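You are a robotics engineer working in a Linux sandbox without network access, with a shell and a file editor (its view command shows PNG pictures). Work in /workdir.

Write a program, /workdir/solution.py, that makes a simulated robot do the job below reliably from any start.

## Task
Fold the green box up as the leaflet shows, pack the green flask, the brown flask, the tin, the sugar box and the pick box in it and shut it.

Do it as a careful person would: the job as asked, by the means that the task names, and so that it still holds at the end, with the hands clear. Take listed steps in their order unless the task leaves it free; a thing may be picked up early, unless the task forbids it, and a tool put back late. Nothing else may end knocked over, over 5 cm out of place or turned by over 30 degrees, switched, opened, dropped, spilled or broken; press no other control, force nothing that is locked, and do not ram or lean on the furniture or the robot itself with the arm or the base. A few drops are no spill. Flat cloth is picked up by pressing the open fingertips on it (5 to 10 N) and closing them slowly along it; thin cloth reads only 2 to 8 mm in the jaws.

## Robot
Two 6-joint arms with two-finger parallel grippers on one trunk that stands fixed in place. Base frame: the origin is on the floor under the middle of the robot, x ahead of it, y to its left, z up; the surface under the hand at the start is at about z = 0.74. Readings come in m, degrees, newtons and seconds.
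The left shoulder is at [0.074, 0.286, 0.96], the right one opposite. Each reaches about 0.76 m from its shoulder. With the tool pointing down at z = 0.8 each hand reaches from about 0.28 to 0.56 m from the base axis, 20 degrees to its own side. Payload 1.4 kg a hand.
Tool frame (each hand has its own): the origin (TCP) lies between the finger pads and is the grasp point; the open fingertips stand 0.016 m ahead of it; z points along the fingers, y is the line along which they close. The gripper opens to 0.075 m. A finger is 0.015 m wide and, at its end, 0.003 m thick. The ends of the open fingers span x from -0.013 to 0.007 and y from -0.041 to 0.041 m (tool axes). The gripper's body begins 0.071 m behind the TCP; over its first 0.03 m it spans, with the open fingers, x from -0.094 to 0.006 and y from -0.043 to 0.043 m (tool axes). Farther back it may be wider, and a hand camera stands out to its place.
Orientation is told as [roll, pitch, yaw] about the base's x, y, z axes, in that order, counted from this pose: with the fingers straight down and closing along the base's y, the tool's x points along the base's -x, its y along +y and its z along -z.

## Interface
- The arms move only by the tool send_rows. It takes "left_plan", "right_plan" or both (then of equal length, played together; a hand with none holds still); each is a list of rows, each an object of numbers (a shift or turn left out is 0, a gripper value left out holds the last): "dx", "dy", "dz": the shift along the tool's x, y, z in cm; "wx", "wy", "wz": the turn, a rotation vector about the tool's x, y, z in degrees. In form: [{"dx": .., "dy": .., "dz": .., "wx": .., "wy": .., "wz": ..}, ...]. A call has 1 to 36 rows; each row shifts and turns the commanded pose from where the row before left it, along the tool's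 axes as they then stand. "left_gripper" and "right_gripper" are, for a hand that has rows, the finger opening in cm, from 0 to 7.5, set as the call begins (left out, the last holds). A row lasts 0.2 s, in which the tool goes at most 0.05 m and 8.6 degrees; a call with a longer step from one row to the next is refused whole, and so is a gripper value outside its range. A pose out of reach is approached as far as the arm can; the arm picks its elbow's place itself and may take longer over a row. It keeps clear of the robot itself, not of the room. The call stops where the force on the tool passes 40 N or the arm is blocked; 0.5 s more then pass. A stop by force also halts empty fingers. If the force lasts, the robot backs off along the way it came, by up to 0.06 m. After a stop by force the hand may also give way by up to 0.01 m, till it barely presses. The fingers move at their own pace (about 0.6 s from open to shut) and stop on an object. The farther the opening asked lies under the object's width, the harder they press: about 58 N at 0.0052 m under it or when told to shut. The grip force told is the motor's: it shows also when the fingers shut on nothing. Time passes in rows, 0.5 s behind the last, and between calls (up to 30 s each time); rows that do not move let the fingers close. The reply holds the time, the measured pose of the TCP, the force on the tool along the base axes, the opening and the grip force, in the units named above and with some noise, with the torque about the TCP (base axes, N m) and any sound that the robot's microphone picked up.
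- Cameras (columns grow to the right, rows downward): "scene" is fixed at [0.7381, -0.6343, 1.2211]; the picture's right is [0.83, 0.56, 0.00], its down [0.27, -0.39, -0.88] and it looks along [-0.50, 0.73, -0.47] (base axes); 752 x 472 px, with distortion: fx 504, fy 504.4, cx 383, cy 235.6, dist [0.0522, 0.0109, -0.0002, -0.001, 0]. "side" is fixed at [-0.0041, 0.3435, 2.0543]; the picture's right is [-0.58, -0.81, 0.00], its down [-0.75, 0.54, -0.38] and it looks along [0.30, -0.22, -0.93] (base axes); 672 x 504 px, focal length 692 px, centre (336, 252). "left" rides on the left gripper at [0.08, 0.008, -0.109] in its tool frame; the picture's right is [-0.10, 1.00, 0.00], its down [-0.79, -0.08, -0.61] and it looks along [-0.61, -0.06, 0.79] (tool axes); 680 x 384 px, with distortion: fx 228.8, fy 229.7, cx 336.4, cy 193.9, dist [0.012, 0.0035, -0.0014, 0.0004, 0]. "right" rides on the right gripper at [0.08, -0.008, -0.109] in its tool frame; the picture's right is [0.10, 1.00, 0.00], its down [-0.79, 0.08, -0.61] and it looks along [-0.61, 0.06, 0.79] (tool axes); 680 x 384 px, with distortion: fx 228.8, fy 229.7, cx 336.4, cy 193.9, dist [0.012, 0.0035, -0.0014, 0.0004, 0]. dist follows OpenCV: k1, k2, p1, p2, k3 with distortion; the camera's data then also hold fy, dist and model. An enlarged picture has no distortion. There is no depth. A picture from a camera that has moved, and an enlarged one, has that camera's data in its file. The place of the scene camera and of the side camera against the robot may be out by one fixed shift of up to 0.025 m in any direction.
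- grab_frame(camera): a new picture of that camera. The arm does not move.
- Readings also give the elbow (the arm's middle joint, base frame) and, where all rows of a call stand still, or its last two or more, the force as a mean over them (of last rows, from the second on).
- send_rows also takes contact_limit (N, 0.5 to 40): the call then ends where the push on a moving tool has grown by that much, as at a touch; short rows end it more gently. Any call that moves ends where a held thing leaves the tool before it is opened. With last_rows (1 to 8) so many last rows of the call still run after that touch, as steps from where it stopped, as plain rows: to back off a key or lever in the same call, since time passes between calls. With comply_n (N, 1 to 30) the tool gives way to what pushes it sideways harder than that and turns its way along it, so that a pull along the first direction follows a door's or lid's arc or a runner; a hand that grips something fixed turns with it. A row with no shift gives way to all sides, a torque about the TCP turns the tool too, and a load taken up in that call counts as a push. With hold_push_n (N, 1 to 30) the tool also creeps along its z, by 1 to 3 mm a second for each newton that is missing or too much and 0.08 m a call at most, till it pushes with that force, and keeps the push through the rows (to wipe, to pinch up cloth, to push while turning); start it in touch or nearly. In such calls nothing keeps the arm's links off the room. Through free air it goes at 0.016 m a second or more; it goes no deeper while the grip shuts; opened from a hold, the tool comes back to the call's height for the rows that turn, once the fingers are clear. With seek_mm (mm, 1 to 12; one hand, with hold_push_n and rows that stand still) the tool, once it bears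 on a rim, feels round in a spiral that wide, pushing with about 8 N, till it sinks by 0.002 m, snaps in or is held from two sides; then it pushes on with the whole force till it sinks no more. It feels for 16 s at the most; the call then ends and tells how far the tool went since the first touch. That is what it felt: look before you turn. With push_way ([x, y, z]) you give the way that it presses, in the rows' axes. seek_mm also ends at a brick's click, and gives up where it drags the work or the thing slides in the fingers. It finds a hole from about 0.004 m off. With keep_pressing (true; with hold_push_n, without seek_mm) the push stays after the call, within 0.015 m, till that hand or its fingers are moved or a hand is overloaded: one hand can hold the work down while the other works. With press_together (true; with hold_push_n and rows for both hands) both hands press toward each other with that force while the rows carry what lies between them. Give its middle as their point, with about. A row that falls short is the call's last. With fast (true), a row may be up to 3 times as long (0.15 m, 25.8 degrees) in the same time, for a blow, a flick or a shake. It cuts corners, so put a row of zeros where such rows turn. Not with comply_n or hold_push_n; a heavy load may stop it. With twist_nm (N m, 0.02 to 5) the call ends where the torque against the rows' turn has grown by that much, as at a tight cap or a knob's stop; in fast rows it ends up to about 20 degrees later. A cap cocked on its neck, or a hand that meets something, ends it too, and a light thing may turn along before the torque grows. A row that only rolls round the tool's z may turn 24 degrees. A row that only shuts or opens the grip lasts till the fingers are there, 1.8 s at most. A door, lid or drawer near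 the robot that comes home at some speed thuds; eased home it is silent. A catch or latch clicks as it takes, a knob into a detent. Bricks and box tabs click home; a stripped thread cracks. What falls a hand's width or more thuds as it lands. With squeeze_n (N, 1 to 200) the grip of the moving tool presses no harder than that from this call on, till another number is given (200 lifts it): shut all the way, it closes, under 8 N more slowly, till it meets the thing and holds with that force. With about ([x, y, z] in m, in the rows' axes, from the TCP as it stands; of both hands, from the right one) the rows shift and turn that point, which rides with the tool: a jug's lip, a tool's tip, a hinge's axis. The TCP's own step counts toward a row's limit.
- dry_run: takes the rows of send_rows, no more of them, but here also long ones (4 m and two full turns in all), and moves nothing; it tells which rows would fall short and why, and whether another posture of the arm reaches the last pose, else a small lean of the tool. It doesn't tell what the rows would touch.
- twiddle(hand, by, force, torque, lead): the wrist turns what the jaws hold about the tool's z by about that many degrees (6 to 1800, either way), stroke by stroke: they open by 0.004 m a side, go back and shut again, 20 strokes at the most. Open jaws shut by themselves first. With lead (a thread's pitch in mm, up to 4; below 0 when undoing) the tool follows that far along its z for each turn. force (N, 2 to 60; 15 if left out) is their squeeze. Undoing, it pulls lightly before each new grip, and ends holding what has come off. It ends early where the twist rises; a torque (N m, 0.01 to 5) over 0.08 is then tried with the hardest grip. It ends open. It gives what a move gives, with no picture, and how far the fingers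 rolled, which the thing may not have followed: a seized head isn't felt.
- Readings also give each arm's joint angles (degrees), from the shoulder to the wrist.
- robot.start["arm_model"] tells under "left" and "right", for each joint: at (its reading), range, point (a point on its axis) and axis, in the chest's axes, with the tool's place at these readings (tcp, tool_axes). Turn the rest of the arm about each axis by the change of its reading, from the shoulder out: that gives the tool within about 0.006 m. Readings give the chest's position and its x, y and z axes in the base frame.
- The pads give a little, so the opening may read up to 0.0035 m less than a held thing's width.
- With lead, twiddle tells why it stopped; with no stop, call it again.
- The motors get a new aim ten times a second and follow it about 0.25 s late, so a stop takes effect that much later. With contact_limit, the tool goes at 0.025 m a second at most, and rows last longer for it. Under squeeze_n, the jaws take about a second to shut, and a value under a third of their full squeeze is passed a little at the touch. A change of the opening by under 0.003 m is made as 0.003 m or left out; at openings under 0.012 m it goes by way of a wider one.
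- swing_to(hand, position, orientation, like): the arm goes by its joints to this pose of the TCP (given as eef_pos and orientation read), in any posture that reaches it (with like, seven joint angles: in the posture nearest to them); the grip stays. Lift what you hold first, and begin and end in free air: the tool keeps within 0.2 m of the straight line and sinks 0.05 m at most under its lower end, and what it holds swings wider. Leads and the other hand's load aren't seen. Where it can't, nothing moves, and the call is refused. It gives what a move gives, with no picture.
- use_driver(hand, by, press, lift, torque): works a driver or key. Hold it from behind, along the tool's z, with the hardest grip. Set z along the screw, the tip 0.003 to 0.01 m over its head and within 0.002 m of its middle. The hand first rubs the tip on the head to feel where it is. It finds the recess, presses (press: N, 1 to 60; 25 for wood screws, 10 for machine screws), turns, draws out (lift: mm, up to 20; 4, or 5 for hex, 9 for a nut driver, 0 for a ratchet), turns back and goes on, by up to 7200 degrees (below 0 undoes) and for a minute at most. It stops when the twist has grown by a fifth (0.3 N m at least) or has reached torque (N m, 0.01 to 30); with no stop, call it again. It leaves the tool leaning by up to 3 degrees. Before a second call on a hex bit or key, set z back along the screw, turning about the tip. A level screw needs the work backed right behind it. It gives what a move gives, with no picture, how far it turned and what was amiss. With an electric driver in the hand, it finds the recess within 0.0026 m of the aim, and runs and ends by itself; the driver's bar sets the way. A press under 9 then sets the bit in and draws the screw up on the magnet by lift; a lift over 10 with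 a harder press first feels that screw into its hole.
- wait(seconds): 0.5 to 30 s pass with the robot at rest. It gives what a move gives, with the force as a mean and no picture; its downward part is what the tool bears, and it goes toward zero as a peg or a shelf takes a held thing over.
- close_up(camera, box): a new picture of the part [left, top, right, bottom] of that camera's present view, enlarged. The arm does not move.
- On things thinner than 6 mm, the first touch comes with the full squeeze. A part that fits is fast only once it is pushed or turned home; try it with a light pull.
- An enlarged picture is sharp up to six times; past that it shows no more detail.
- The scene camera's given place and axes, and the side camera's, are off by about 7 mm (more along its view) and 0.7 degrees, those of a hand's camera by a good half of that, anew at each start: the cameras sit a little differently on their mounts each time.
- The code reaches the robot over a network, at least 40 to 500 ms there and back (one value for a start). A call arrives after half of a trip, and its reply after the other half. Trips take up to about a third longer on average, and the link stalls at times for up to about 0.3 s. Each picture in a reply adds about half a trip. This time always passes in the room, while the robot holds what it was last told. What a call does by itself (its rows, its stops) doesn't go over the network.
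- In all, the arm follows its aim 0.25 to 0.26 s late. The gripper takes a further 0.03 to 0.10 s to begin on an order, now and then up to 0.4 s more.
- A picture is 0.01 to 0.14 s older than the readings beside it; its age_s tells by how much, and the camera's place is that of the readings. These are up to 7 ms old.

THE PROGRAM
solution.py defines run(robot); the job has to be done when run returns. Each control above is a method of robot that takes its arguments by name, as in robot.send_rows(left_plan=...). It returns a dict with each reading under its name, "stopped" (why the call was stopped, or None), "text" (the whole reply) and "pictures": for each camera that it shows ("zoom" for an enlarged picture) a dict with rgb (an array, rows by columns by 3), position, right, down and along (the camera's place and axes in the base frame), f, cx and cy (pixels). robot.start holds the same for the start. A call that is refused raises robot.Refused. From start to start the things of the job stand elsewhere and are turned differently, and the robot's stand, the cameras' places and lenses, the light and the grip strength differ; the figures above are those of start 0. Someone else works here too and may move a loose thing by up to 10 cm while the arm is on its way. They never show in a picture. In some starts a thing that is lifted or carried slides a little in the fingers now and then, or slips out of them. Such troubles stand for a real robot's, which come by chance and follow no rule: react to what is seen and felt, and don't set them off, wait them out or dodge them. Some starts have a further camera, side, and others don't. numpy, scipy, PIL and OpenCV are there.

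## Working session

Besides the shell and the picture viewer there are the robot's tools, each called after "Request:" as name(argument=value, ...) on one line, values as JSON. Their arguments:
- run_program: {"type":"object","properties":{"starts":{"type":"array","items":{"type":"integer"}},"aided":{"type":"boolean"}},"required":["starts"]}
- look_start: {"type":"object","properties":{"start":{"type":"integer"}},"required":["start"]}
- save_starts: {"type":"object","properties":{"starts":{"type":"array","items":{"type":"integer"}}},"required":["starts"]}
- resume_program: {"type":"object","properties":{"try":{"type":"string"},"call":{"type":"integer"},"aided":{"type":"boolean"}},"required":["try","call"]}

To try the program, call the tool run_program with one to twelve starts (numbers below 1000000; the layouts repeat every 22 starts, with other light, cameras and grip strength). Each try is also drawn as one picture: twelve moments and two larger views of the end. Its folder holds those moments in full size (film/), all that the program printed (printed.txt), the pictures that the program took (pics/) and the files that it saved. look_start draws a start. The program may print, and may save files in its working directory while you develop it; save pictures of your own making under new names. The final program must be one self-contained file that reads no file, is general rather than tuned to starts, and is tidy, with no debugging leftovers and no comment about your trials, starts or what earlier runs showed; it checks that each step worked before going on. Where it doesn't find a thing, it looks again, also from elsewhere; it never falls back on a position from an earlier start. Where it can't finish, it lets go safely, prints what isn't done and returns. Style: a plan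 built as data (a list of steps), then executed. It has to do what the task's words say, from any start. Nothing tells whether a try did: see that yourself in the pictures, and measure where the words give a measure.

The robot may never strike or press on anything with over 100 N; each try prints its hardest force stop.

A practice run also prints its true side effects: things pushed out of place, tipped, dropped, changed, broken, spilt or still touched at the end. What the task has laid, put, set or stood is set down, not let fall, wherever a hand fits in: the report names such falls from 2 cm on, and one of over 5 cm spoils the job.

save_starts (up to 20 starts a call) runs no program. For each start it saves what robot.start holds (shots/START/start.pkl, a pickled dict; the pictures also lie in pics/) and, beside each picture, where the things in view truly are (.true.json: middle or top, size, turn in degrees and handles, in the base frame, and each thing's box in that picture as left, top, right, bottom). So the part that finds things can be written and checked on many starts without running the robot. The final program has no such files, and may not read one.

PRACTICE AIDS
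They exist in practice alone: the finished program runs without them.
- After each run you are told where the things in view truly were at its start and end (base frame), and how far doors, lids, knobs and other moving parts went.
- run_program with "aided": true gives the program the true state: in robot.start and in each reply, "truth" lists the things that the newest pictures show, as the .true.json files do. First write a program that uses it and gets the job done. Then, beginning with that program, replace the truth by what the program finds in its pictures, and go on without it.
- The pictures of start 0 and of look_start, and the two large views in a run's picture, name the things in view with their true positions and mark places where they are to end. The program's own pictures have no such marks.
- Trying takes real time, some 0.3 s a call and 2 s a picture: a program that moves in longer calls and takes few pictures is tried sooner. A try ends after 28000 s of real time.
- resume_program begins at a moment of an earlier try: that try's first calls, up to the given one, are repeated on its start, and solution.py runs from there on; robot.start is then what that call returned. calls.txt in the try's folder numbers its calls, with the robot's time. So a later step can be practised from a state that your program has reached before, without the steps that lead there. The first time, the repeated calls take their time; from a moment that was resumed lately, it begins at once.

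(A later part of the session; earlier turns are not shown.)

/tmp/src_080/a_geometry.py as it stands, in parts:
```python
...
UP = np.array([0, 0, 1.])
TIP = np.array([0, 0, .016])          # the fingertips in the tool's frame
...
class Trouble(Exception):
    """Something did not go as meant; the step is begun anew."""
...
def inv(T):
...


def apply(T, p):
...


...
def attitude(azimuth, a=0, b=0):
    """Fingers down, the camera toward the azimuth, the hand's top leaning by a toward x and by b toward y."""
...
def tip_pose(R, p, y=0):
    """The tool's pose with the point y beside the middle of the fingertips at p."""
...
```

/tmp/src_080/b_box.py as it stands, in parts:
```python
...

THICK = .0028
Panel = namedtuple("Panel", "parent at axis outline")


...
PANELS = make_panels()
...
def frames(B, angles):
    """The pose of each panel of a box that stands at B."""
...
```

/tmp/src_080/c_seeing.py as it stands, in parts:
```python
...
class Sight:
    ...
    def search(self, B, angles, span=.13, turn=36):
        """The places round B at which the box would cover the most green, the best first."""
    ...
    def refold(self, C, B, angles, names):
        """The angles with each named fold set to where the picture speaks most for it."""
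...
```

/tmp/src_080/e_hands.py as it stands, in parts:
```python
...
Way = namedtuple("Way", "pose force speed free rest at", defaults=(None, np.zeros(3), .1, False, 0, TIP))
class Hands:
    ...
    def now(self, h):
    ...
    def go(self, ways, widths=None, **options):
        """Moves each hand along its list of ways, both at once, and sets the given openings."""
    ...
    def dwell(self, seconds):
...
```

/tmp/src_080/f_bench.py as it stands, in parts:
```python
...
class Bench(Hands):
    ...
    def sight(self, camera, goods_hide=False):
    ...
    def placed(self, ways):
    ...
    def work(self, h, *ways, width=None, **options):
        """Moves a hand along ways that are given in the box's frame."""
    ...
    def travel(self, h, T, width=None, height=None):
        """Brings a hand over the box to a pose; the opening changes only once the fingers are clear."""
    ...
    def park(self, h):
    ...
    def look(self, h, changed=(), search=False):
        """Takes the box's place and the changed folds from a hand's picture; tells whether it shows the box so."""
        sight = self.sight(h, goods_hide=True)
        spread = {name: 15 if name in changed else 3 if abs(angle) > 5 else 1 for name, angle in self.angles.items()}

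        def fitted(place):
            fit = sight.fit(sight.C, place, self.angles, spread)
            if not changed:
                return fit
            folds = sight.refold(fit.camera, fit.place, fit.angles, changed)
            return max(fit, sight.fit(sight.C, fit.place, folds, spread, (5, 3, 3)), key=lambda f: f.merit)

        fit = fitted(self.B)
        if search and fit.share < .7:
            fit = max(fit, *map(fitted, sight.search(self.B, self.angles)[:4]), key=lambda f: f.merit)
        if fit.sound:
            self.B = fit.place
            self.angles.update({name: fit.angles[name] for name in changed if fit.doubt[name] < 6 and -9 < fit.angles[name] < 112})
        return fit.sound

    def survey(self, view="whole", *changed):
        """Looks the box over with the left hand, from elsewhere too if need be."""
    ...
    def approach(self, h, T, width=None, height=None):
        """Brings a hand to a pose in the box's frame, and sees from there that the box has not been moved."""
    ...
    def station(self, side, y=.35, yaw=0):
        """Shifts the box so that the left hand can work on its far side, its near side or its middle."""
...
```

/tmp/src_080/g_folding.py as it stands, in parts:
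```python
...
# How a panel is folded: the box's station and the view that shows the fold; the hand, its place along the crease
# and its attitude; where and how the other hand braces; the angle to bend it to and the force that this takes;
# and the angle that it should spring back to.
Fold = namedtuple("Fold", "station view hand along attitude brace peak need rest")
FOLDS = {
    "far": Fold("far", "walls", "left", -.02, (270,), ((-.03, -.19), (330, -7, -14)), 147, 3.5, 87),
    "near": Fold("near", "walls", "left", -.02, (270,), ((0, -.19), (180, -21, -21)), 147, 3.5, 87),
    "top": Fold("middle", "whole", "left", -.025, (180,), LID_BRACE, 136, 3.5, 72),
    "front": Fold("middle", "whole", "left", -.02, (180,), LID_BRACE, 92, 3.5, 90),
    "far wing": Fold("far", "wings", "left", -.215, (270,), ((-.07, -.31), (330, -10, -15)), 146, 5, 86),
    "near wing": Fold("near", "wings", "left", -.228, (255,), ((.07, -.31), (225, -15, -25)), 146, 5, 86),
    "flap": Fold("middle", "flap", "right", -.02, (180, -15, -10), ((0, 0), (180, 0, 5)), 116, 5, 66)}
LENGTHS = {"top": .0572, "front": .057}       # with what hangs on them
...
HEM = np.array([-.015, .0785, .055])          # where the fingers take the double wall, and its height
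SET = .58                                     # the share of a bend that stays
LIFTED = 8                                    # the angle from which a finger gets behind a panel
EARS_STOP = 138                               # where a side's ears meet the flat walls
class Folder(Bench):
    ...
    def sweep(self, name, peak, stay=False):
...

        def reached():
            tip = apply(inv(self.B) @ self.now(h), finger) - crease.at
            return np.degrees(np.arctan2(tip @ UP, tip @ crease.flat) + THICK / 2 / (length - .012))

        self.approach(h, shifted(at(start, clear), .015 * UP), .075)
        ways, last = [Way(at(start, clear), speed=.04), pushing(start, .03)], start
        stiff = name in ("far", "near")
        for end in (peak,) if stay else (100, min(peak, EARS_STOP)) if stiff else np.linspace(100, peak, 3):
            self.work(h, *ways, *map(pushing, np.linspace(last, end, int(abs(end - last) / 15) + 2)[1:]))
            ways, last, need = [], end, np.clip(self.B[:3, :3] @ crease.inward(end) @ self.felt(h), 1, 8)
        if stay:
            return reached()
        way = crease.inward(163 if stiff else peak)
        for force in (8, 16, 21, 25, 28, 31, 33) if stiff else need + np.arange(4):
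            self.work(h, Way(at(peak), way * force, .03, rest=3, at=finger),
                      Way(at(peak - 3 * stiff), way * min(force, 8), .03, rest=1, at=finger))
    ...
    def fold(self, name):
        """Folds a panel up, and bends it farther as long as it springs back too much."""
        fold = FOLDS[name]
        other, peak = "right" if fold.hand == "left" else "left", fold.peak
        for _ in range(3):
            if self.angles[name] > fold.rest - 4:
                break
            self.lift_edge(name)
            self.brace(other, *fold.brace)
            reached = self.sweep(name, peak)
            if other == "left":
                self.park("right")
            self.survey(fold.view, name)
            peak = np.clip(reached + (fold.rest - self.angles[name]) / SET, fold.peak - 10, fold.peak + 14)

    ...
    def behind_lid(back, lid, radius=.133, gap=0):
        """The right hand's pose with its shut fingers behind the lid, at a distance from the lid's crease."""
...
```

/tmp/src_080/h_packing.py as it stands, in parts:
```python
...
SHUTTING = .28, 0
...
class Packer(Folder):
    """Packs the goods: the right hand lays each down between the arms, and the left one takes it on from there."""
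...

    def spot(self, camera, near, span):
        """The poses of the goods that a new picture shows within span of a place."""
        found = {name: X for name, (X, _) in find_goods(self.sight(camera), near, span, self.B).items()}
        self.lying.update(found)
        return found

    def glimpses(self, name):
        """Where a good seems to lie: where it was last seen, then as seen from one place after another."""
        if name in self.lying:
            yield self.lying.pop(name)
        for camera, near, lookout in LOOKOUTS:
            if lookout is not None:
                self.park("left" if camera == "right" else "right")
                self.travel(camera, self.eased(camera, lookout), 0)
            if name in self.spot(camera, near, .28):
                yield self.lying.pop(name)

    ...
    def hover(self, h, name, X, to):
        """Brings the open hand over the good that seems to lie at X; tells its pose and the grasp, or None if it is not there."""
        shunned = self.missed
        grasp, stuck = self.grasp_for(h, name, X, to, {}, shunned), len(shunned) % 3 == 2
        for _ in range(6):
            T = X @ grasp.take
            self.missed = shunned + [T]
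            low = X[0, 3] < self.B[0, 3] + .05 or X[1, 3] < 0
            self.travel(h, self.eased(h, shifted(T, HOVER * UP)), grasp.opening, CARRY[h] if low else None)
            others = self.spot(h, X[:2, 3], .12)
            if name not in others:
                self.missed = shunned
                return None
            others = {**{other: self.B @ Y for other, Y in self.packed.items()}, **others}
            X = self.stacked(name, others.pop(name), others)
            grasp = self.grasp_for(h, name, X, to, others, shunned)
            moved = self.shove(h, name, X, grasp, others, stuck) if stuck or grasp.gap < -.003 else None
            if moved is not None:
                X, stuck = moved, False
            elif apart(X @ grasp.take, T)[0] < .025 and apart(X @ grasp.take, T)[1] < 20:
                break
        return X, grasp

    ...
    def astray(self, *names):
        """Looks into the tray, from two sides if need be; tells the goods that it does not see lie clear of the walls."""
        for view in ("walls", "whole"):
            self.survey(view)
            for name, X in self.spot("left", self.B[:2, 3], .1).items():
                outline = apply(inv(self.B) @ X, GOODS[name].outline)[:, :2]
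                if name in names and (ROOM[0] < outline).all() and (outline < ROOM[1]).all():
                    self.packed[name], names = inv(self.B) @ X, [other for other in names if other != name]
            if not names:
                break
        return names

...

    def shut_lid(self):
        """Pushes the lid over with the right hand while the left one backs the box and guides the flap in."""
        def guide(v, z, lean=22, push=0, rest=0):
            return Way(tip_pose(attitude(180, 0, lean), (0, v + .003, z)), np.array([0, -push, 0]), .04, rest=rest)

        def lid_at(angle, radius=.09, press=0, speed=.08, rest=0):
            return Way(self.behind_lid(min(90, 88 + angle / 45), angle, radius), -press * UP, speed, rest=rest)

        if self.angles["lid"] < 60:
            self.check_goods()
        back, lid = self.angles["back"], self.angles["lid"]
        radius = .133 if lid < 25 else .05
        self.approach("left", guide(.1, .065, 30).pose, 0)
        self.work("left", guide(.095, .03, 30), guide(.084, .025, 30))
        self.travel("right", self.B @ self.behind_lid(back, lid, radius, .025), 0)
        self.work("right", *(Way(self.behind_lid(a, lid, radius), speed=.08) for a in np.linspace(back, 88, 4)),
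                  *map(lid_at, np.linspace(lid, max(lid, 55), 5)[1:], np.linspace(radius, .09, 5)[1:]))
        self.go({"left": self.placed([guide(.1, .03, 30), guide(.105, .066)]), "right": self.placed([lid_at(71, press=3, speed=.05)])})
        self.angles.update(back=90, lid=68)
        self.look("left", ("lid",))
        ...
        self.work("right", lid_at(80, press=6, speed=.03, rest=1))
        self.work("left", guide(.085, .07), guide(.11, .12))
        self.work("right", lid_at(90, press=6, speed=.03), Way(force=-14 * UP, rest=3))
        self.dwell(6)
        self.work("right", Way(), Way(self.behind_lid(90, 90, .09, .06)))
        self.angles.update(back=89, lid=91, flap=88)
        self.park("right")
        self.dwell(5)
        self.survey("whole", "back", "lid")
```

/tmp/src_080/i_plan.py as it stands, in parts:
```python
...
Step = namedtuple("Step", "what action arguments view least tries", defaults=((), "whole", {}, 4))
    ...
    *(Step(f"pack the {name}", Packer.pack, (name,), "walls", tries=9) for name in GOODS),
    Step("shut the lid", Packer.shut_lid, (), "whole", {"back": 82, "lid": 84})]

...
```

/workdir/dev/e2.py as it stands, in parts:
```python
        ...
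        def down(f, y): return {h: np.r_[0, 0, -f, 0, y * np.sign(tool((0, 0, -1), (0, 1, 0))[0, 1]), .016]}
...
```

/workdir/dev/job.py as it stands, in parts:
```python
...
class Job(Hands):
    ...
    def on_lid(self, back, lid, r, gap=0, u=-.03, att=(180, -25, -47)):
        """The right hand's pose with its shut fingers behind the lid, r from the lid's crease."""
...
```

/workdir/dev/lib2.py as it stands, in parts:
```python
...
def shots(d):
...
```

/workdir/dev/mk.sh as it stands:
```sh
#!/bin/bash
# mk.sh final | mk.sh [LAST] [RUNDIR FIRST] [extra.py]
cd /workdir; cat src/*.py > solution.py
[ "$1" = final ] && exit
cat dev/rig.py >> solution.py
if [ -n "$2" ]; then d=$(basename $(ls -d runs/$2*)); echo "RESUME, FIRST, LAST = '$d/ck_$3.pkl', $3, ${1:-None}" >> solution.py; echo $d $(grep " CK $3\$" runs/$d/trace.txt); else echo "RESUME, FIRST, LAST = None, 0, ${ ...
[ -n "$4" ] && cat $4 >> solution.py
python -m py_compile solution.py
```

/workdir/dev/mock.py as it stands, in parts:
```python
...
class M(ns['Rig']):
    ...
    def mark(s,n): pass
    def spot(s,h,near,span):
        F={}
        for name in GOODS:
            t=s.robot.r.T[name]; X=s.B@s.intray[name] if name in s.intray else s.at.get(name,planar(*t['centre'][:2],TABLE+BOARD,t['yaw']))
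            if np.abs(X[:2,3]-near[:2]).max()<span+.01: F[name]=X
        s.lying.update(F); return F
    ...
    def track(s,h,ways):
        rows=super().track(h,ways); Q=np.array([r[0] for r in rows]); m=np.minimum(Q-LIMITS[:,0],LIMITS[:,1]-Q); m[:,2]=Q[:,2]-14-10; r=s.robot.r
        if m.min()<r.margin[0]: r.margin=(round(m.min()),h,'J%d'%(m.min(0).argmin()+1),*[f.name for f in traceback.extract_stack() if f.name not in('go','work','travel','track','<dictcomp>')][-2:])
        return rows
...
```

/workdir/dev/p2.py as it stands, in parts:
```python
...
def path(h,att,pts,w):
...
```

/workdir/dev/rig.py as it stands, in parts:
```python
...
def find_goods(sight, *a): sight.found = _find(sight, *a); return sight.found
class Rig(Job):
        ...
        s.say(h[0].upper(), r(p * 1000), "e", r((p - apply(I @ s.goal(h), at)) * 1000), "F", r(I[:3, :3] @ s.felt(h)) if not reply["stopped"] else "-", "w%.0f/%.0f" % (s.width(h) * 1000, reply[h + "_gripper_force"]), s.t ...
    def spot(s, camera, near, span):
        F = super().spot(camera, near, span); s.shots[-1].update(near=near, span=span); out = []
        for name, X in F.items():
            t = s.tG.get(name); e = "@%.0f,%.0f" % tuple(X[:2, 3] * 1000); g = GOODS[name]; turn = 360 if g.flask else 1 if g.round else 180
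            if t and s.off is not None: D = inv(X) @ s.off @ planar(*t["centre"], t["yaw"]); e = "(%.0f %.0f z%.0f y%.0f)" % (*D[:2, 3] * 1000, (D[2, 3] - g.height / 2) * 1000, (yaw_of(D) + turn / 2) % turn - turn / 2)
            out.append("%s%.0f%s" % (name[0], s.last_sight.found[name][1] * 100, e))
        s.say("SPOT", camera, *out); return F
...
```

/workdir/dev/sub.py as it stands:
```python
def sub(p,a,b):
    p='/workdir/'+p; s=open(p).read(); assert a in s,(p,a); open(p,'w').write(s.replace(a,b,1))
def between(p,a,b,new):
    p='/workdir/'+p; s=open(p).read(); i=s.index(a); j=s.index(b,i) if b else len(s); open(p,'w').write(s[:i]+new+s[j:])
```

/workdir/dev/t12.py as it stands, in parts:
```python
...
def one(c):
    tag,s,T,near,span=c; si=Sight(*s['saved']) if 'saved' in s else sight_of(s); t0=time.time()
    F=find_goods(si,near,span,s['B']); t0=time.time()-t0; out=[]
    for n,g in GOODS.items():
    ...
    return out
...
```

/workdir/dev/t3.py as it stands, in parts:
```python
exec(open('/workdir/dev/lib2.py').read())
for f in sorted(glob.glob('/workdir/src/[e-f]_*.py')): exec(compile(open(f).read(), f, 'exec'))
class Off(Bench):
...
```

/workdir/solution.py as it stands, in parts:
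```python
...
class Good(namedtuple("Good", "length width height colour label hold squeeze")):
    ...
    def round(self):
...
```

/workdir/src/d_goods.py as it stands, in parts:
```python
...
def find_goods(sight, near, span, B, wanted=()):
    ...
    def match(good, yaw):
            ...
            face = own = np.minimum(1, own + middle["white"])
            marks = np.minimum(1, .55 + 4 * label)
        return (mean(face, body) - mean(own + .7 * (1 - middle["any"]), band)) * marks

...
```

```bash
cd /workdir && export OMP_NUM_THREADS=1 && cat > /tmp/a.py <<'E'
import sys; sys.path.insert(0,'/workdir/dev')
from sub import *
sub('src/d_goods.py','marks = np.minimum(1, .55 + 4 * label)','marks = min(.85, .5 + 3 * label)'.replace('min(','np.minimum('))
H='src/h_packing.py'
sub(H,'''    def spot(self, camera, near, span):''','''    def spot(self, camera, near, span, *wanted):''')
sub(H,'find_goods(self.sight(camera), near, span, self.B)','find_goods(self.sight(camera), near, span, self.B, wanted)')
sub(H,'self.spot(camera, near, .28)','self.spot(camera, near, .28, name)')
sub(H,'self.spot(h, X[:2, 3], .12)','self.spot(h, X[:2, 3], .12, name)')
sub(H,'self.spot("left", self.B[:2, 3], .1)','self.spot("left", self.B[:2, 3], .1, *names)')
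between(H,'    def shut_lid(self):',None,'''    def on_lid(self, angle, press=0, radius=.09, speed=.08, rest=0):
        """The right hand's way to where it holds the lid at an angle, with the back wall upright."""
        return Way(self.behind_lid(min(90, 88 + angle / 45), angle, radius), -press * UP, speed, rest=rest)

    def lid_held(self):
        """The lid's angle, as the right hand's fingertips on it tell it."""
        _, v, z = apply(inv(self.B) @ self.now("right"), TIP) - PANELS["back"].at - .053 * UP
        return np.degrees(np.arctan2(v, z)) + 1

    def tuck_flap(self):
        """Pushes the lid over with the right hand; the left one backs the box, then bends the flap in and leads it down."""
        def guide(v, z):
            return Way(tip_pose(attitude(180, 0, 30), (0, v, z)), speed=.06)

        def on_flap(lid, flap, gap=0, push=0, rest=0):
            F = frames(np.eye(4), {"back": 90, "lid": lid, "flap": flap})["flap"]
            tip = apply(F, PANELS["flap"].at - (0, .034, .0045 + gap))
            return guide(*tip[1:])._replace(force=F[:3, 2] * push, rest=rest)

        back, lid, flap = (self.angles[name] for name in ("back", "lid", "flap"))
        radius = .133 if lid < 25 else .05
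        self.approach("left", guide(.103, .065).pose, 0)
        self.work("left", guide(.098, .03), guide(.087, .025))
        self.travel("right", self.B @ self.behind_lid(back, lid, radius, .025), 0)
        self.angles.update(back=50, lid=45)
        self.work("right", *(Way(self.behind_lid(a, lid, radius), speed=.08) for a in np.linspace(back, 88, 4)),
                  *(self.on_lid(a, 0, r) for a, r in np.linspace((lid, radius), (max(lid, 52), .09), 5)[1:]))
        self.go({"left": self.placed([guide(.11, .035), guide(.112, .11)]),
                 "right": self.placed([self.on_lid(63, 3, speed=.05)])})
        lid = (63 + self.lid_held()) / 2
        self.work("left", on_flap(lid, flap, .015), *(on_flap(lid, a, push=p) for a, p in np.linspace((flap, 0), (104, 3), 4)))
        for push in (4, 5.5, 7, 9):
            way = on_flap(lid, 110, push=push, rest=2)
            self.go({"left": self.placed([way]), "right": self.placed([self.on_lid(63, 2.5 + .3 * push)])})
            if (inv(self.B) @ self.now("left") - way.pose)[1, 3] < .002:
                break
        angles = np.linspace((lid, 110, 63), (77, 106, 77), 9)[1:]
        self.go({"left": self.placed([on_flap(a, b, push=push) for a, b, _ in angles]),
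                 "right": self.placed([self.on_lid(a, 4) for *_, a in angles])})
        for press in (5, 8, 11):
            self.work("right", self.on_lid(81, press, speed=.03, rest=2))
            if self.lid_held() > 79:
                break
        self.go({"left": self.placed([guide(.088, .066), guide(.11, .12)]), "right": self.placed([self.on_lid(81, 5)])})

    def shut_lid(self):
        """Tucks the flap in and presses the lid down: lightly at first, since a flap that has stayed outside would bend."""
        self.station("middle", *SHUTTING)
        tucked = self.angles["lid"] > 70
        if tucked:
            self.travel("right", self.B @ self.behind_lid(self.angles["back"], self.angles["lid"], .09, .02), 0)
            self.work("right", Way(self.behind_lid(self.angles["back"], 88, .09), -8 * UP, .04))
        else:
            self.tuck_flap()
        self.work("right", self.on_lid(90, 14 if tucked else 5, speed=.03, rest=3))
        self.dwell(6)
        self.work("right", Way(), Way(self.behind_lid(90, 90, .09, .06)))
        self.angles.update(back=89, lid=91, flap=88)
        self.park("right")
        self.dwell(5)
        self.survey("whole", "back", "lid", "flap")
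        if self.angles["back"] + self.angles["lid"] < 176:
            raise Trouble("the lid is not down")

''')
sub('src/i_plan.py','''    Step("shut the lid", Packer.shut_lid, (), "whole", {"back": 82, "lid": 84})]''','''    Step("see that all the goods lie in the box", Packer.check_goods, (), "walls", tries=6),
    Step("shut the lid", Packer.shut_lid, (), "whole", {"back": 82, "lid": 84, "flap": 0}, 5)]''')
F='src/f_bench.py'
between(F,'        def fitted(place):','        if fit.sound:','''        def fitted(place, angles=self.angles):
            fit = sight.fit(sight.C, place, angles, spread)
            if not changed:
                return fit
            folds = sight.refold(fit.camera, fit.place, fit.angles, changed)
            return max(fit, sight.fit(sight.C, fit.place, folds, spread, (5, 3, 3)), key=lambda f: f.merit)

        fits = [fitted(self.B)]
        if "lid" in changed:
            fits.append(fitted(self.B, {**self.angles, **{name: SET * self.angles[name] for name in changed}}))
        if search and max(fit.share for fit in fits) < .7:
            fits += map(fitted, sight.search(self.B, self.angles)[:4])
        fit = max(fits, key=lambda f: f.merit)
''')
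G='src/g_folding.py'
sub(G,'SET = .58                                     # the share of a bend that stays\n','')
sub('src/b_box.py','THICK = .0028\n','THICK = .0028\nSET = .58         # the share of a bend that stays\n')
sub(G,'''the angle to bend it to and the force that this takes;
# and the angle that it should spring back to.''','''the angle to bend it to at first and at most,
# and the force that this takes; and the angle that it should spring back to.''')
sub(G,'brace peak need rest','brace peak most need rest')
for a,b in (('-14)), 147, 3.5','-14)), 147, 151, 3.5'),('-21)), 147, 3.5','-21)), 147, 151, 3.5'),('LID_BRACE, 136,','LID_BRACE, 136, 150,'),('LID_BRACE, 92,','LID_BRACE, 92, 92,'),('-15)), 146,','-15)), 146, 158,'),('-25)), 146,','-25)), 146, 158,'),('5)), 116,','5)), 116, 130,')): sub(G,a,b)
sub(G,'''            peak = np.clip(reached + (fold.rest - self.angles[name]) / SET, fold.peak - 10, fold.peak + 14)''','''            if self.angles[name] > fold.rest - 20:
                peak = np.clip(reached + (fold.rest - self.angles[name]) / SET, fold.peak - 10, fold.most)''')
sub(G,'(100, min(peak, EARS_STOP)) if stiff','(100, 120, min(peak, EARS_STOP)) if stiff')
sub('dev/rig.py','''    def spot(s, camera, near, span):
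        F = super().spot(camera, near, span); s.shots[-1].update(near=near, span=span)''','''    def spot(s, camera, near, span, *wanted):
        F = super().spot(camera, near, span, *wanted); s.shots[-1].update(near=near, span=span, wanted=wanted)''')
sub('dev/mock.py','def spot(s,h,near,span):','def spot(s,h,near,span,*w):')
sub('dev/t12.py',"F=find_goods(si,near,span,s['B'])","F=find_goods(si,near,span,s['B'],s.get('wanted',()))")
E
python /tmp/a.py; dev/mk.sh "" 080_start3 23; python dev/mock.py 5 10; cat dev/t3.py
```

```text
080_start3 573 mark CK 23
5 calls 423 | rows | 4190 | (np.float64(0.247), 'left', ['lift_edge', 'pinch']) | (1, 'right', 'J4', 'station', 'park') | cpu 26
10 calls 418 | rows | 4090 | (np.float64(0.238), 'left', ['lift_edge', 'pinch']) | (3, 'left', 'J6', 'pinch', 'approach') | cpu 26
exec(open('/workdir/dev/lib2.py').read())
for f in sorted(glob.glob('/workdir/src/[e-f]_*.py')): exec(compile(open(f).read(), f, 'exec'))
class Off(Bench):
    def __init__(s,shot): s.B,s.angles,s.si=shot['B'],dict(shot['angles']),sight_of(shot)
    def sight(s,h,goods_hide=False): return s.si
def one(r):
    E=[];out=[];A={}
    for n,s in shots(r).items():
        if 'changed' not in s or s['tB'] is None: continue
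        o=Off(s); ok=o.look(s['camera'],s['changed'],s['search']); D=inv(o.B)@s['tB']; e=np.r_[D[:2,3]*1000,yaw_of(D)]
        for k in s['changed']: A.setdefault(k.replace('far','').replace('near','').strip() or 'side',[]).append(o.angles[k]-s['tA'].get(k,0))
        da={k:round(o.angles[k]-s['tA'].get(k,0)) for k in s['changed'] if abs(o.angles[k]-s['tA'].get(k,0))>7}
        if ok: E.append(e)
        if not ok or np.abs(e-np.median(E[-9:] or [e],0)).max()>6: out.append('%s:%d%s %s'%(r[1:3]+r[9:],n,'' if ok else ' BAD',np.round(e).astype(int)))
        if da: out.append('%s:%d %s'%(r[1:3]+r[9:],n,da))
    return E,out,A
if __name__=='__main__':
    from multiprocessing import Pool
    runs=[os.path.basename(d) for a in sys.argv[1:] for d in sorted(glob.glob('/workdir/runs/'+a+'*'))]
    R=Pool(2).map(one,runs); E=np.array([e for r in R for e in r[0]]); print(len(E),'mean',E.mean(0).round(1),'rms',np.sqrt((E**2).mean(0)).round(2))
    for k in sorted({k for r in R for k in r[2]}): a=np.array([x for r in R for x in r[2].get(k,[])]); print('%s %.1f+-%.1f'%(k,a.mean(),a.std()),end='; ')
    print(); print(*[o for r in R for o in r[1]],sep=' | ')
```

```bash
cd /workdir && export OMP_NUM_THREADS=1 && cat > /tmp/b.py <<'E'
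import sys; sys.path.insert(0,'/workdir/dev')
from t3 import *
for r,n0 in (('080_start1',730),('080_start3',600),('080_start6',596),('080_start8',616)):
    k=0
    for n,s in shots(r).items():
        if n>n0 and s.get('changed')==('back','lid') and k<2:
            k+=1; o=Off(s); o.angles.update(back=89,lid=91,flap=88); ok=o.look('left',('back','lid','flap'),True); D=inv(o.B)@s['tB']
            print(r,n,ok,[(round(o.angles[a]),round(s['tA'][a])) for a in('back','lid','flap')],np.round(D[:2,3]*1000))
E
python /tmp/b.py
```

```text
080_start1 734 True [(50, 52), (55, 54), (20, 20)] [-1. -3.]
080_start1 741 True [(54, 52), (52, 54), (20, 20)] [-0.  1.]
080_start3 605 True [(52, 49), (48, 51), (43, 39)] [-0.  0.]
080_start3 613 True [(50, 48), (49, 51), (43, 39)] [-0. -1.]
080_start6 601 True [(84, 88), (100, 93), (40, 87)] [-12.  -4.]
080_start8 619 True [(88, 88), (92, 92), (52, 88)] [-1. -1.]
```

Request:
resume_program(try="080_start3", call=573, aided=true)

```text
start 3: the program ran to its end; ended at 1574 s after 38 calls; force stops 0; side effects: none; picture: runs/081_start3/film.png
truly, at the start (base frame, m): green box middle [0.463, 0.248, 0.741], turned -177.0 degrees; green flask middle [0.427, -0.189, 0.758], turned -90.0 degrees; green box inside top [0.463, 0.247, 0.743], turned -177.0 degrees; brown flask middle [0.351, -0.189, 0.758], turned -90.0 degrees; tin middle [0.563, -0.145, 0.757], turned -90.0 degrees; sugar box middle [0.563, -0.235, 0.758], turned -90.0 degrees; pick box middle [0.496, -0.19, 0.757], turned -90.0 degrees; green box right back ear middle [0.336, 0.134, 0.741], turned to 0.0 degrees (shut 90.0, open 0.0); green box right lid wing middle [0.352, 0.028, 0.741], turned to 0.0 degrees (shut 90.0, open 0.0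); green box right side middle [0.33, 0.242, 0.741], turned to 0.0 degrees (shut 90.0, open 0.0); green box back wall middle [0.469, 0.14, 0.741], turned to -0.0 degrees (shut 90.0, open 0.0); green box lid middle [0.474, 0.037, 0.741], turned to 0.0 degrees (shut 90.0, open 0.0); green box right front ear middle [0.325, 0.349, 0.741], turned to -0.0 degrees (shut 90.0, open 0.0); green box lid flap middle [0.479, -0.061, 0.741], turned to 0.0 degrees (shut 90.0, open 0.0); green box front wall middle [0.458, 0.356, 0.741], turned to -0.0 degrees (shut 90.0, open 0.0); green box left back ear middle [0.601, 0.148, 0.741], turned to 0.0 degrees (shut 90.0, open 0.0)
truly, at the end (base frame, m): green box middle [0.427, 0.274, 0.741], turned -180.0 degrees; green flask middle [0.495, 0.275, 0.753], turned 90.0 degrees; green box inside top [0.427, 0.273, 0.743], turned -180.0 degrees; brown flask middle [0.449, 0.272, 0.753], turned 86.0 degrees; tin middle [0.396, 0.308, 0.752], turned -178.0 degrees; sugar box middle [0.398, 0.241, 0.753], turned -93.0 degrees; pick box middle [0.353, 0.273, 0.752], turned 91.0 degrees; green box right front ear middle [0.349, 0.352, 0.768], turned to 89.6 degrees (shut 90.0, open 0.0); green box wall top middle [0.427, 0.353, 0.794], turned to 91.8 degrees (shut 90.0, open 0.0); green box front wall middle [0.427, 0.356, 0.768], turned to 89.5 degrees (shut 90.0, open 0.0); green box inner wall middle [0.427, 0.349, 0.768], turned to 87.5 degrees (shut 90.0, open 0.0); green box lid flap middle [0.427, 0.344, 0.767], turned to 85.7 degrees (shut 90.0, open 0.0); green box right side middle [0.321, 0.273, 0.768], turned to 89.7 degrees (shut 90.0, open 0.0); green box right lid wing middle [0.325, 0.269, 0.771], turned to 88.1 degrees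 (shut 90.0, open 0.0); kit goods board middle [0.458, -0.19, 0.744], turned -90.0 degrees; green box lid middle [0.427, 0.267, 0.792], turned to 94.1 degrees (shut 90.0, open 0.0)
truly, parts that move: green box right back ear turns from 90 (shut) to 0 (open) degrees: 0 at the start, -16.2 to 167.9 on the way, 90.2 at the end; green box right lid wing turns from 90 (shut) to 0 (open) degrees: 0 at the start, 0 to 149.1 on the way, 88.1 at the end; green box right side turns from 90 (shut) to 0 (open) degrees: 0 at the start, 0 to 143.4 on the way, 89.7 at the end; green box back wall turns from 90 (shut) to 0 (open) degrees: -0 at the start, -0.3 to 90.6 on the way, 87.8 at the end; green box lid turns from 90 (shut) to 0 (open) degrees: 0 at the start, -1 to 94.6 on the way, 94.1 at the end; green box right front ear turns from 90 (shut) to 0 (open) degrees: -0 at the start, -16 to 145.4 on the way, 89.6 at the end; green box lid flap turns from 90 (shut) to 0 (open) degrees: 0 at the start, -0.1 to 113.6 on the way, 85.7 at the end; green box front wall turns from 90 (shut) to 0 (open) degrees: -0 at the start, -0.1 to 90.6 on the way, 89.5 at the end
back=88 lid=94 flap=86 calls 611 sim 1573 real 96
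```

```bash
cd /workdir && export OMP_NUM_THREADS=1 && tail -26 runs/081_start3/trace.txt | cut -c1-150; cat > /tmp/a.py <<'E'
import sys; sys.path.insert(0,'/workdir/dev')
from sub import *
H='src/h_packing.py'
sub(H,'self.survey("whole", "back", "lid", "flap")','self.survey("whole", "back", "lid")')
sub(H,'''        back, lid, flap = (self.angles''','''        if self.angles["lid"] > 25:
            self.survey("whole", "flap")
        back, lid, flap = (self.angles''')
sub('src/i_plan.py',', "flap": 0}, 5)','}, 5)')
E
python /tmp/a.py; sed -i "s/ok=o.look('left',('back','lid','flap'),True);/ok=o.look('left',('back','lid'),True); o.angles['lid']<70 and o.look('left',('flap',),True);/" /tmp/b.py; python /tmp/b.py
```

```text
587 approach L -1 103 64 e -1 -0 -1 F 0 -0 0 w0/41 box -2 -2 -1   
588 approach LOOK n133 s0.84 c0.98 k1 B 430 275 1 box -1 4 -1  
589 approach L -1 102 63 e -1 -1 -2 F 0 1 1 w0/41 box -1 4 -1   
590 settle L 0 104 64 e 0 1 -1 F -0 -0 -0 w0/41 box -1 4 -1   
591 tuck_flap L 1 86 26 e 1 -1 1 F 0 0 1 w0/40 box -1 4 -1   
592 tuck_flap R -30 -236 116 e -0 -0 -4 F -0 -1 2 w0/37 box -1 4 -1   
593 tuck_flap R -23 -8 128 e 7 7 16 F -1 -0 -1 w0/37 box -1 3 -1 back=91 lid=41  
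594 tuck_flap L 2 113 111 e 2 1 1 F 0 -0 -0 w0/41 box -1 3 -1 lid=60  
595 tuck_flap L -0 63 89 e -0 -4 -0 F 0 -2 0 w0/40 box -1 3 -1 back=86 lid=69 flap=102  
596 tuck_flap L -0 57 88 e -0 -7 -0 F 0 -2 1 w0/40 box -1 3 -1 NBE=94 flap=113  
597 tuck_flap L -1 65 52 e -1 -5 -1 F 0 -3 2 w0/41 box -1 1 -1 NBE=89 lid=83 flap=105  
598 tuck_flap R -27 1 62 e 3 -5 -10 F -0 1 -4 w0/37 box -1 -0 -2 lid=86  
599 tuck_flap L 2 111 121 e 2 1 1 F 0 -0 0 w0/41 box -1 1 -2 back=88 lid=95 flap=85  
600 shut_lid R -30 2 50 e 0 -7 -8 F -0 1 -4 w0/37 box -1 1 -2 back=90 lid=93 flap=87  
601 shut_lid R -30 2 50 e 0 -6 -8 F -0 1 -4 w0/37 box -1 1 -2   
602 shut_lid R -27 8 117 e 3 -0 -1 F -1 -1 1 w0/37 box -1 1 -2 back=88  
603 park R -111 -574 211 e -0 -1 2 F -0 0 -1 w0/37 box -1 1 -2 FW=88  
604 shut_lid R -112 -574 211 e -2 -2 3 F 0 0 -2 w0/36 box -1 1 -2   
605 survey L -74 -31 210 e -4 -1 0 F -0 0 1 w0/41 box -1 1 -2   
606 survey LOOK n303 s0.94 c0.89 k4 back:87~0.8/88 lid:93~1.0/94 flap:52~1.5/86 B 430 276 0 box -2 -1 -1  
606 mark CK 25
607 back_off L -74 -33 210 e -4 -1 0 F -0 0 1 w20/0 box -2 -1 -1   
608 park L -130 197 199 e -1 3 0 F 0 -0 0 w20/0 box -2 -1 -1   
609 anchor L -131 196 198 e -1 2 -0 F 0 -0 1 w20/0 box -2 -1 -1   
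610 back_off R -106 -578 211 e -3 -2 3 F 0 0 -1 w20/0 box -2 -1 -1   
611 anchor R -106 -578 211 e -2 -2 2 F 0 0 -1 w20/0 box -2 -1 -1   
080_start1 734 True [(55, 52), (49, 54), (88, 20)] [0. 0.]
080_start1 741 True [(55, 52), (50, 54), (20, 20)] [0. 2.]
080_start3 605 True [(53, 49), (47, 51), (88, 39)] [-0.  0.]
080_start3 613 True [(49, 48), (50, 51), (88, 39)] [-0. -1.]
080_start6 601 True [(84, 88), (100, 93), (88, 87)] [-12.  -4.]
080_start8 619 True [(88, 88), (92, 92), (88, 88)] [-1. -1.]
```

View /workdir/runs/081_start3/film.png

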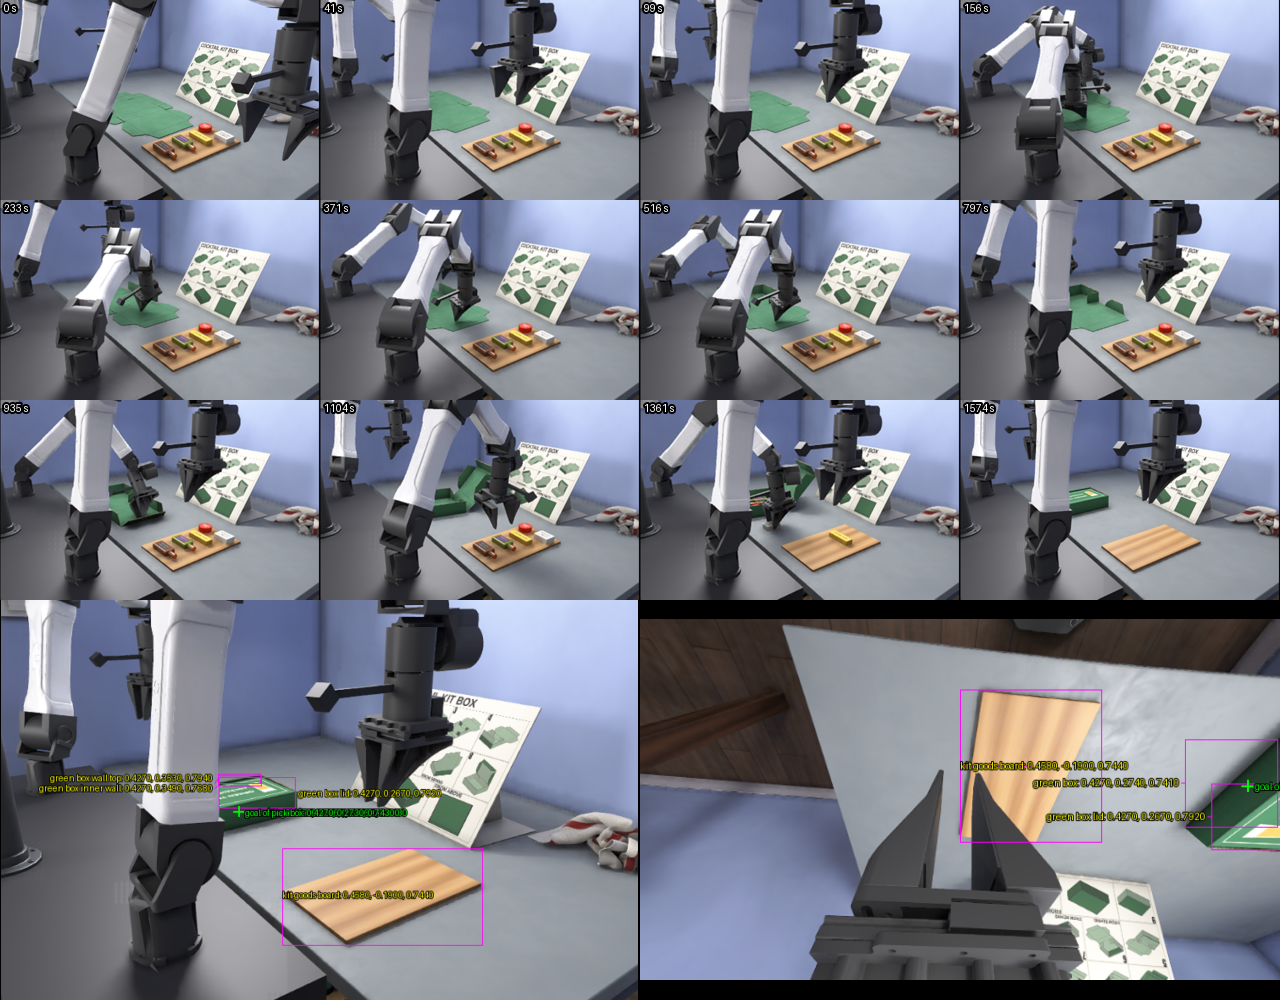

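```bash
cd /workdir && export OMP_NUM_THREADS=1 && cat > /tmp/a.py <<'E'
import sys; sys.path.insert(0,'/workdir/dev')
from sub import *
H='src/h_packing.py'
sub(H,'''        if self.angles["lid"] > 25:
            self.survey("whole", "flap")
        back, lid, flap = (self.angles[name] for name in ("back", "lid", "flap"))
''','''        back, lid = self.angles["back"], self.angles["lid"]
''')
sub(H,'''self.work("left", on_flap(lid, flap, .015), *(on_flap(lid, a, push=p) for a, p in np.linspace((flap, 0), (104, 3), 4)))''','''self.work("left", on_flap(lid, 60, .015), *(on_flap(lid, a, push=p) for a, p in np.linspace((65, 0), (104, 3), 4)))''')
E
python /tmp/a.py; dev/mk.sh; python dev/mock.py 11 14; cp -r src /tmp/src_082
```

```text
11 calls 442 | rows | 4264 | (np.float64(0.257), 'right', ['hand_over', 'carry']) | (3, 'left', 'J4', 'lock_front', 'roll_front') | cpu 26
14 calls 430 | rows | 4244 | (np.float64(0.268), 'left', ['fold', 'sweep']) | (3, 'left', 'J4', 'lock_front', 'roll_front') | cpu 27
```

Request:
run_program(starts=[11,12,13,14,15,16,17,18,19,20,21,9], aided=true)

```text
start 11: the program ran to its end; ended at 674 s after 244 calls; force stops 1, the hardest at 40 N; side effects: none; picture: runs/082_start11/film.png
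truly, at the start (base frame, m): green box middle [0.406, 0.259, 0.741], turned -178.0 degrees; green flask middle [0.309, -0.268, 0.758], turned 1.0 degrees; green box inside top [0.406, 0.257, 0.743], turned -178.0 degrees; brown flask middle [0.31, -0.344, 0.758], turned 1.0 degrees; tin middle [0.263, -0.133, 0.757], turned 1.0 degrees; sugar box middle [0.353, -0.132, 0.758], turned 1.0 degrees; pick box middle [0.309, -0.199, 0.757], turned 1.0 degrees; green box right lid wing middle [0.29, 0.041, 0.741], turned to 0.0 degrees (shut 90.0, open 0.0); kit goods board middle [0.31, -0.237, 0.744], turned 1.0 degrees; green box right back ear middle [0.276, 0.148, 0.741], turned to 0.0 degrees (shut 90.0, open 0.0); green box lid middle [0.412, 0.048, 0.741], turned to 0.0 degrees (shut 90.0, open 0.0); green box back wall middle [0.409, 0.151, 0.741], turned to -0.0 degrees (shut 90.0, open 0.0); green box lid flap middle [0.415, -0.051, 0.741], turned to 0.0 degrees (shut 90.0, open 0.0); green box right side middle [0.273, 0.255, 0.741], turned to 0.0 degrees (shut 90.0, open 0.0); green box left lid wing middle [0.535, 0.048, 0.741], turned to 0.0 degrees (shut 90.0, open 0.0); green box left back ear middle [0.542, 0.156, 0.741], turned to 0.0 degrees (shut 90.0, open 0.0)
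truly, at the end (base frame, m): green box middle [0.451, 0.32, 0.741], turned 161.0 degrees; green flask middle [0.309, -0.268, 0.758], turned 1.0 degrees; green box inside top [0.451, 0.319, 0.743], turned 161.0 degrees; brown flask middle [0.31, -0.344, 0.758], turned 1.0 degrees; tin middle [0.263, -0.133, 0.757], turned 1.0 degrees; sugar box middle [0.353, -0.132, 0.758], turned 1.0 degrees; pick box middle [0.309, -0.199, 0.757], turned 1.0 degrees; green box right front ear middle [0.401, 0.422, 0.771], turned to 86.5 degrees (shut 90.0, open 0.0); green box right side middle [0.348, 0.355, 0.768], turned to 83.7 degrees (shut 90.0, open 0.0); kit goods board middle [0.31, -0.237, 0.744], turned 1.0 degrees; green box inner wall middle [0.504, 0.476, 0.755], turned to 3.7 degrees (shut 90.0, open 0.0); green box right back ear middle [0.349, 0.269, 0.771], turned to 84.7 degrees (shut 90.0, open 0.0); green box front wall middle [0.486, 0.423, 0.742], turned to 0.2 degrees (shut 90.0, open 0.0); green box wall top middle [0.495, 0.451, 0.743], turned to 21.4 degrees (shut 90.0, open 0.0); green box left front ear middle [0.553, 0.371, 0.771], turned to 85.6 degrees (shut 90.0, open 0.0); green box back wall middle [0.417, 0.218, 0.747], turned to 11.1 degrees (shut 90.0, open 0.0)
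truly, parts that move: green box right lid wing turns from 90 (shut) to 0 (open) degrees: 0 at the start, 0 to 13 on the way, 0.4 at the end; green box right back ear turns from 90 (shut) to 0 (open) degrees: 0 at the start, -19.4 to 147 on the way, 84.7 at the end; green box lid turns from 90 (shut) to 0 (open) degrees: 0 at the start, -2.1 to 8.6 on the way, -1.4 at the end; green box back wall turns from 90 (shut) to 0 (open) degrees: -0 at the start, -1.2 to 21.2 on the way, 11.1 at the end; green box lid flap turns from 90 (shut) to 0 (open) degrees: 0 at the start, 0 to 0.7 on the way, 0.7 at the end; green box right side turns from 90 (shut) to 0 (open) degrees: 0 at the start, 0 to 144.5 on the way, 83.7 at the end; green box left lid wing turns from 90 (shut) to 0 (open) degrees: 0 at the start, 0 to 0.7 on the way, 0.7 at the end; green box left back ear turns from 90 (shut) to 0 (open) degrees: 0 at the start, -27.9 to 147.6 on the way, 85.1 at the end
Trying to crease the top of the front wall: stopped in row 15 (left hand): the arm was blocked; the commanded pose is now the measured one
Trying to crease the top of the front wall: stopped in row 6 (left hand): the force on the tool passed its limit at 40 N (the readings are from after the stop); the commanded pose is now the measured one
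Trying to crease the top of the front wall: the box is not to be seen
GAVE UP at 8
far=87 near=86 top=11 FFE=84 NFE=87 NBE=86 FBE=85 top=21 calls 244 sim 674 real 779

start 12: the program ran to its end; ended at 1644 s after 657 calls; force stops 0; side effects: none; picture: runs/082_start12/film.png
truly, at the start (base frame, m): green box middle [0.481, 0.203, 0.741], turned -170.0 degrees; green flask middle [0.427, -0.251, 0.758], turned -88.0 degrees; green box inside top [0.481, 0.202, 0.743], turned -170.0 degrees; brown flask middle [0.351, -0.254, 0.758], turned -88.0 degrees; tin middle [0.562, -0.203, 0.757], turned -88.0 degrees; sugar box middle [0.565, -0.293, 0.758], turned -88.0 degrees; pick box middle [0.496, -0.25, 0.757], turned -88.0 degrees; green box right back ear middle [0.369, 0.074, 0.741], turned to 0.0 degrees (shut 90.0, open 0.0); green box right side middle [0.35, 0.18, 0.741], turned to 0.0 degrees (shut 90.0, open 0.0); green box right lid wing middle [0.398, -0.029, 0.741], turned to 0.0 degrees (shut 90.0, open 0.0); green box right front ear middle [0.331, 0.286, 0.741], turned to -0.0 degrees (shut 90.0, open 0.0); green box back wall middle [0.5, 0.097, 0.741], turned to -0.0 degrees (shut 90.0, open 0.0); green box lid middle [0.518, -0.005, 0.741], turned to 0.0 degrees (shut 90.0, open 0.0); green box front wall middle [0.462, 0.31, 0.741], turned to -0.0 degrees (shut 90.0, open 0.0); green box wall top middle [0.457, 0.339, 0.741], turned to -0.0 degrees (shut 90.0, open 0.0); green box inner wall middle [0.452, 0.368, 0.741], turned to -0.0 degrees (shut 90.0, open 0.0)
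truly, at the end (base frame, m): green box middle [0.42, 0.289, 0.741], turned -179.0 degrees; green flask middle [0.488, 0.292, 0.753], turned 91.0 degrees; green box inside top [0.421, 0.287, 0.743], turned -179.0 degrees; brown flask middle [0.44, 0.289, 0.753], turned 91.0 degrees; tin middle [0.39, 0.321, 0.752], turned -175.0 degrees; sugar box middle [0.389, 0.258, 0.753], turned -89.0 degrees; pick box middle [0.343, 0.288, 0.752], turned 91.0 degrees; green box right front ear middle [0.342, 0.366, 0.768], turned to 89.6 degrees (shut 90.0, open 0.0); green box wall top middle [0.419, 0.367, 0.794], turned to 94.4 degrees (shut 90.0, open 0.0); green box front wall middle [0.419, 0.371, 0.768], turned to 89.5 degrees (shut 90.0, open 0.0); green box lid flap middle [0.419, 0.359, 0.771], turned to 87.0 degrees (shut 90.0, open 0.0); green box inner wall middle [0.419, 0.364, 0.768], turned to 84.8 degrees (shut 90.0, open 0.0); kit goods board middle [0.458, -0.251, 0.744], turned -88.0 degrees; green box right lid wing middle [0.319, 0.283, 0.773], turned to 90.8 degrees (shut 90.0, open 0.0); green box right side middle [0.314, 0.287, 0.768], turned to 90.0 degrees (shut 90.0, open 0.0); green box lid middle [0.421, 0.282, 0.794], turned to 92.8 degrees (shut 90.0, open 0.0)
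truly, parts that move: green box right back ear turns from 90 (shut) to 0 (open) degrees: 0 at the start, -27.7 to 166 on the way, 90 at the end; green box right side turns from 90 (shut) to 0 (open) degrees: 0 at the start, 0 to 147.1 on the way, 90 at the end; green box right lid wing turns from 90 (shut) to 0 (open) degrees: 0 at the start, 0 to 153 on the way, 90.8 at the end; green box right front ear turns from 90 (shut) to 0 (open) degrees: -0 at the start, -27.6 to 145.1 on the way, 89.6 at the end; green box back wall turns from 90 (shut) to 0 (open) degrees: -0 at the start, -0.6 to 90.6 on the way, 87.7 at the end; green box lid turns from 90 (shut) to 0 (open) degrees: 0 at the start, -0.7 to 93.6 on the way, 92.8 at the end; green box front wall turns from 90 (shut) to 0 (open) degrees: -0 at the start, -0.1 to 90.7 on the way, 89.5 at the end; green box wall top turns from 90 (shut) to 0 (open) degrees: -0 at the start, -0 to 119.3 on the way, 94.4 at the end
far=87 near=87 top=4 FFE=85 NFE=85 NBE=86 FBE=84 top=55 top=70 front=90 NBE=98 FBE=96 FW=101 NW=91 flap=74 back=27 back=43 lid=9 back=88 lid=93 calls 657 sim 1644 real 1818

start 13: the program ran to its end; ended at 1578 s after 637 calls; force stops 1, the hardest at 40 N; side effects: none; picture: runs/082_start13/film.png
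truly, at the start (base frame, m): green box middle [0.485, 0.259, 0.741], turned 178.0 degrees; green flask middle [0.484, -0.258, 0.758], turned -75.0 degrees; green box inside top [0.485, 0.257, 0.743], turned 178.0 degrees; brown flask middle [0.411, -0.278, 0.758], turned -75.0 degrees; tin middle [0.604, -0.181, 0.757], turned -75.0 degrees; sugar box middle [0.628, -0.268, 0.758], turned -75.0 degrees; pick box middle [0.551, -0.241, 0.757], turned -75.0 degrees; green box right back ear middle [0.349, 0.156, 0.741], turned to 0.0 degrees (shut 90.0, open 0.0); green box right lid wing middle [0.356, 0.048, 0.741], turned to 0.0 degrees (shut 90.0, open 0.0); green box right side middle [0.352, 0.263, 0.741], turned to 0.0 degrees (shut 90.0, open 0.0); green box back wall middle [0.482, 0.15, 0.741], turned to -0.0 degrees (shut 90.0, open 0.0); green box lid middle [0.478, 0.048, 0.741], turned to 0.0 degrees (shut 90.0, open 0.0); green box lid flap middle [0.475, -0.051, 0.741], turned to 0.0 degrees (shut 90.0, open 0.0); green box right front ear middle [0.356, 0.371, 0.741], turned to -0.0 degrees (shut 90.0, open 0.0); green box front wall middle [0.489, 0.367, 0.741], turned to -0.0 degrees (shut 90.0, open 0.0); green box left lid wing middle [0.601, 0.04, 0.741], turned to 0.0 degrees (shut 90.0, open 0.0)
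truly, at the end (base frame, m): green box middle [0.424, 0.281, 0.741], turned -179.0 degrees; green flask middle [0.493, 0.285, 0.753], turned -91.0 degrees; green box inside top [0.424, 0.279, 0.743], turned -179.0 degrees; brown flask middle [0.444, 0.283, 0.753], turned -91.0 degrees; tin middle [0.396, 0.249, 0.752], turned -164.0 degrees; sugar box middle [0.395, 0.314, 0.753], turned -85.0 degrees; pick box middle [0.35, 0.283, 0.752], turned -90.0 degrees; green box right front ear middle [0.346, 0.358, 0.768], turned to 89.6 degrees (shut 90.0, open 0.0); green box wall top middle [0.423, 0.359, 0.794], turned to 93.9 degrees (shut 90.0, open 0.0); green box lid flap middle [0.423, 0.35, 0.792], turned to 91.9 degrees (shut 90.0, open 0.0); green box front wall middle [0.423, 0.363, 0.768], turned to 89.5 degrees (shut 90.0, open 0.0); green box inner wall middle [0.423, 0.355, 0.768], turned to 85.4 degrees (shut 90.0, open 0.0); green box right lid wing middle [0.322, 0.277, 0.785], turned to 90.5 degrees (shut 90.0, open 0.0); green box right side middle [0.317, 0.279, 0.768], turned to 89.8 degrees (shut 90.0, open 0.0); green box lid middle [0.424, 0.272, 0.804], turned to 85.4 degrees (shut 90.0, open 0.0); kit goods board middle [0.514, -0.251, 0.744], turned -75.0 degrees
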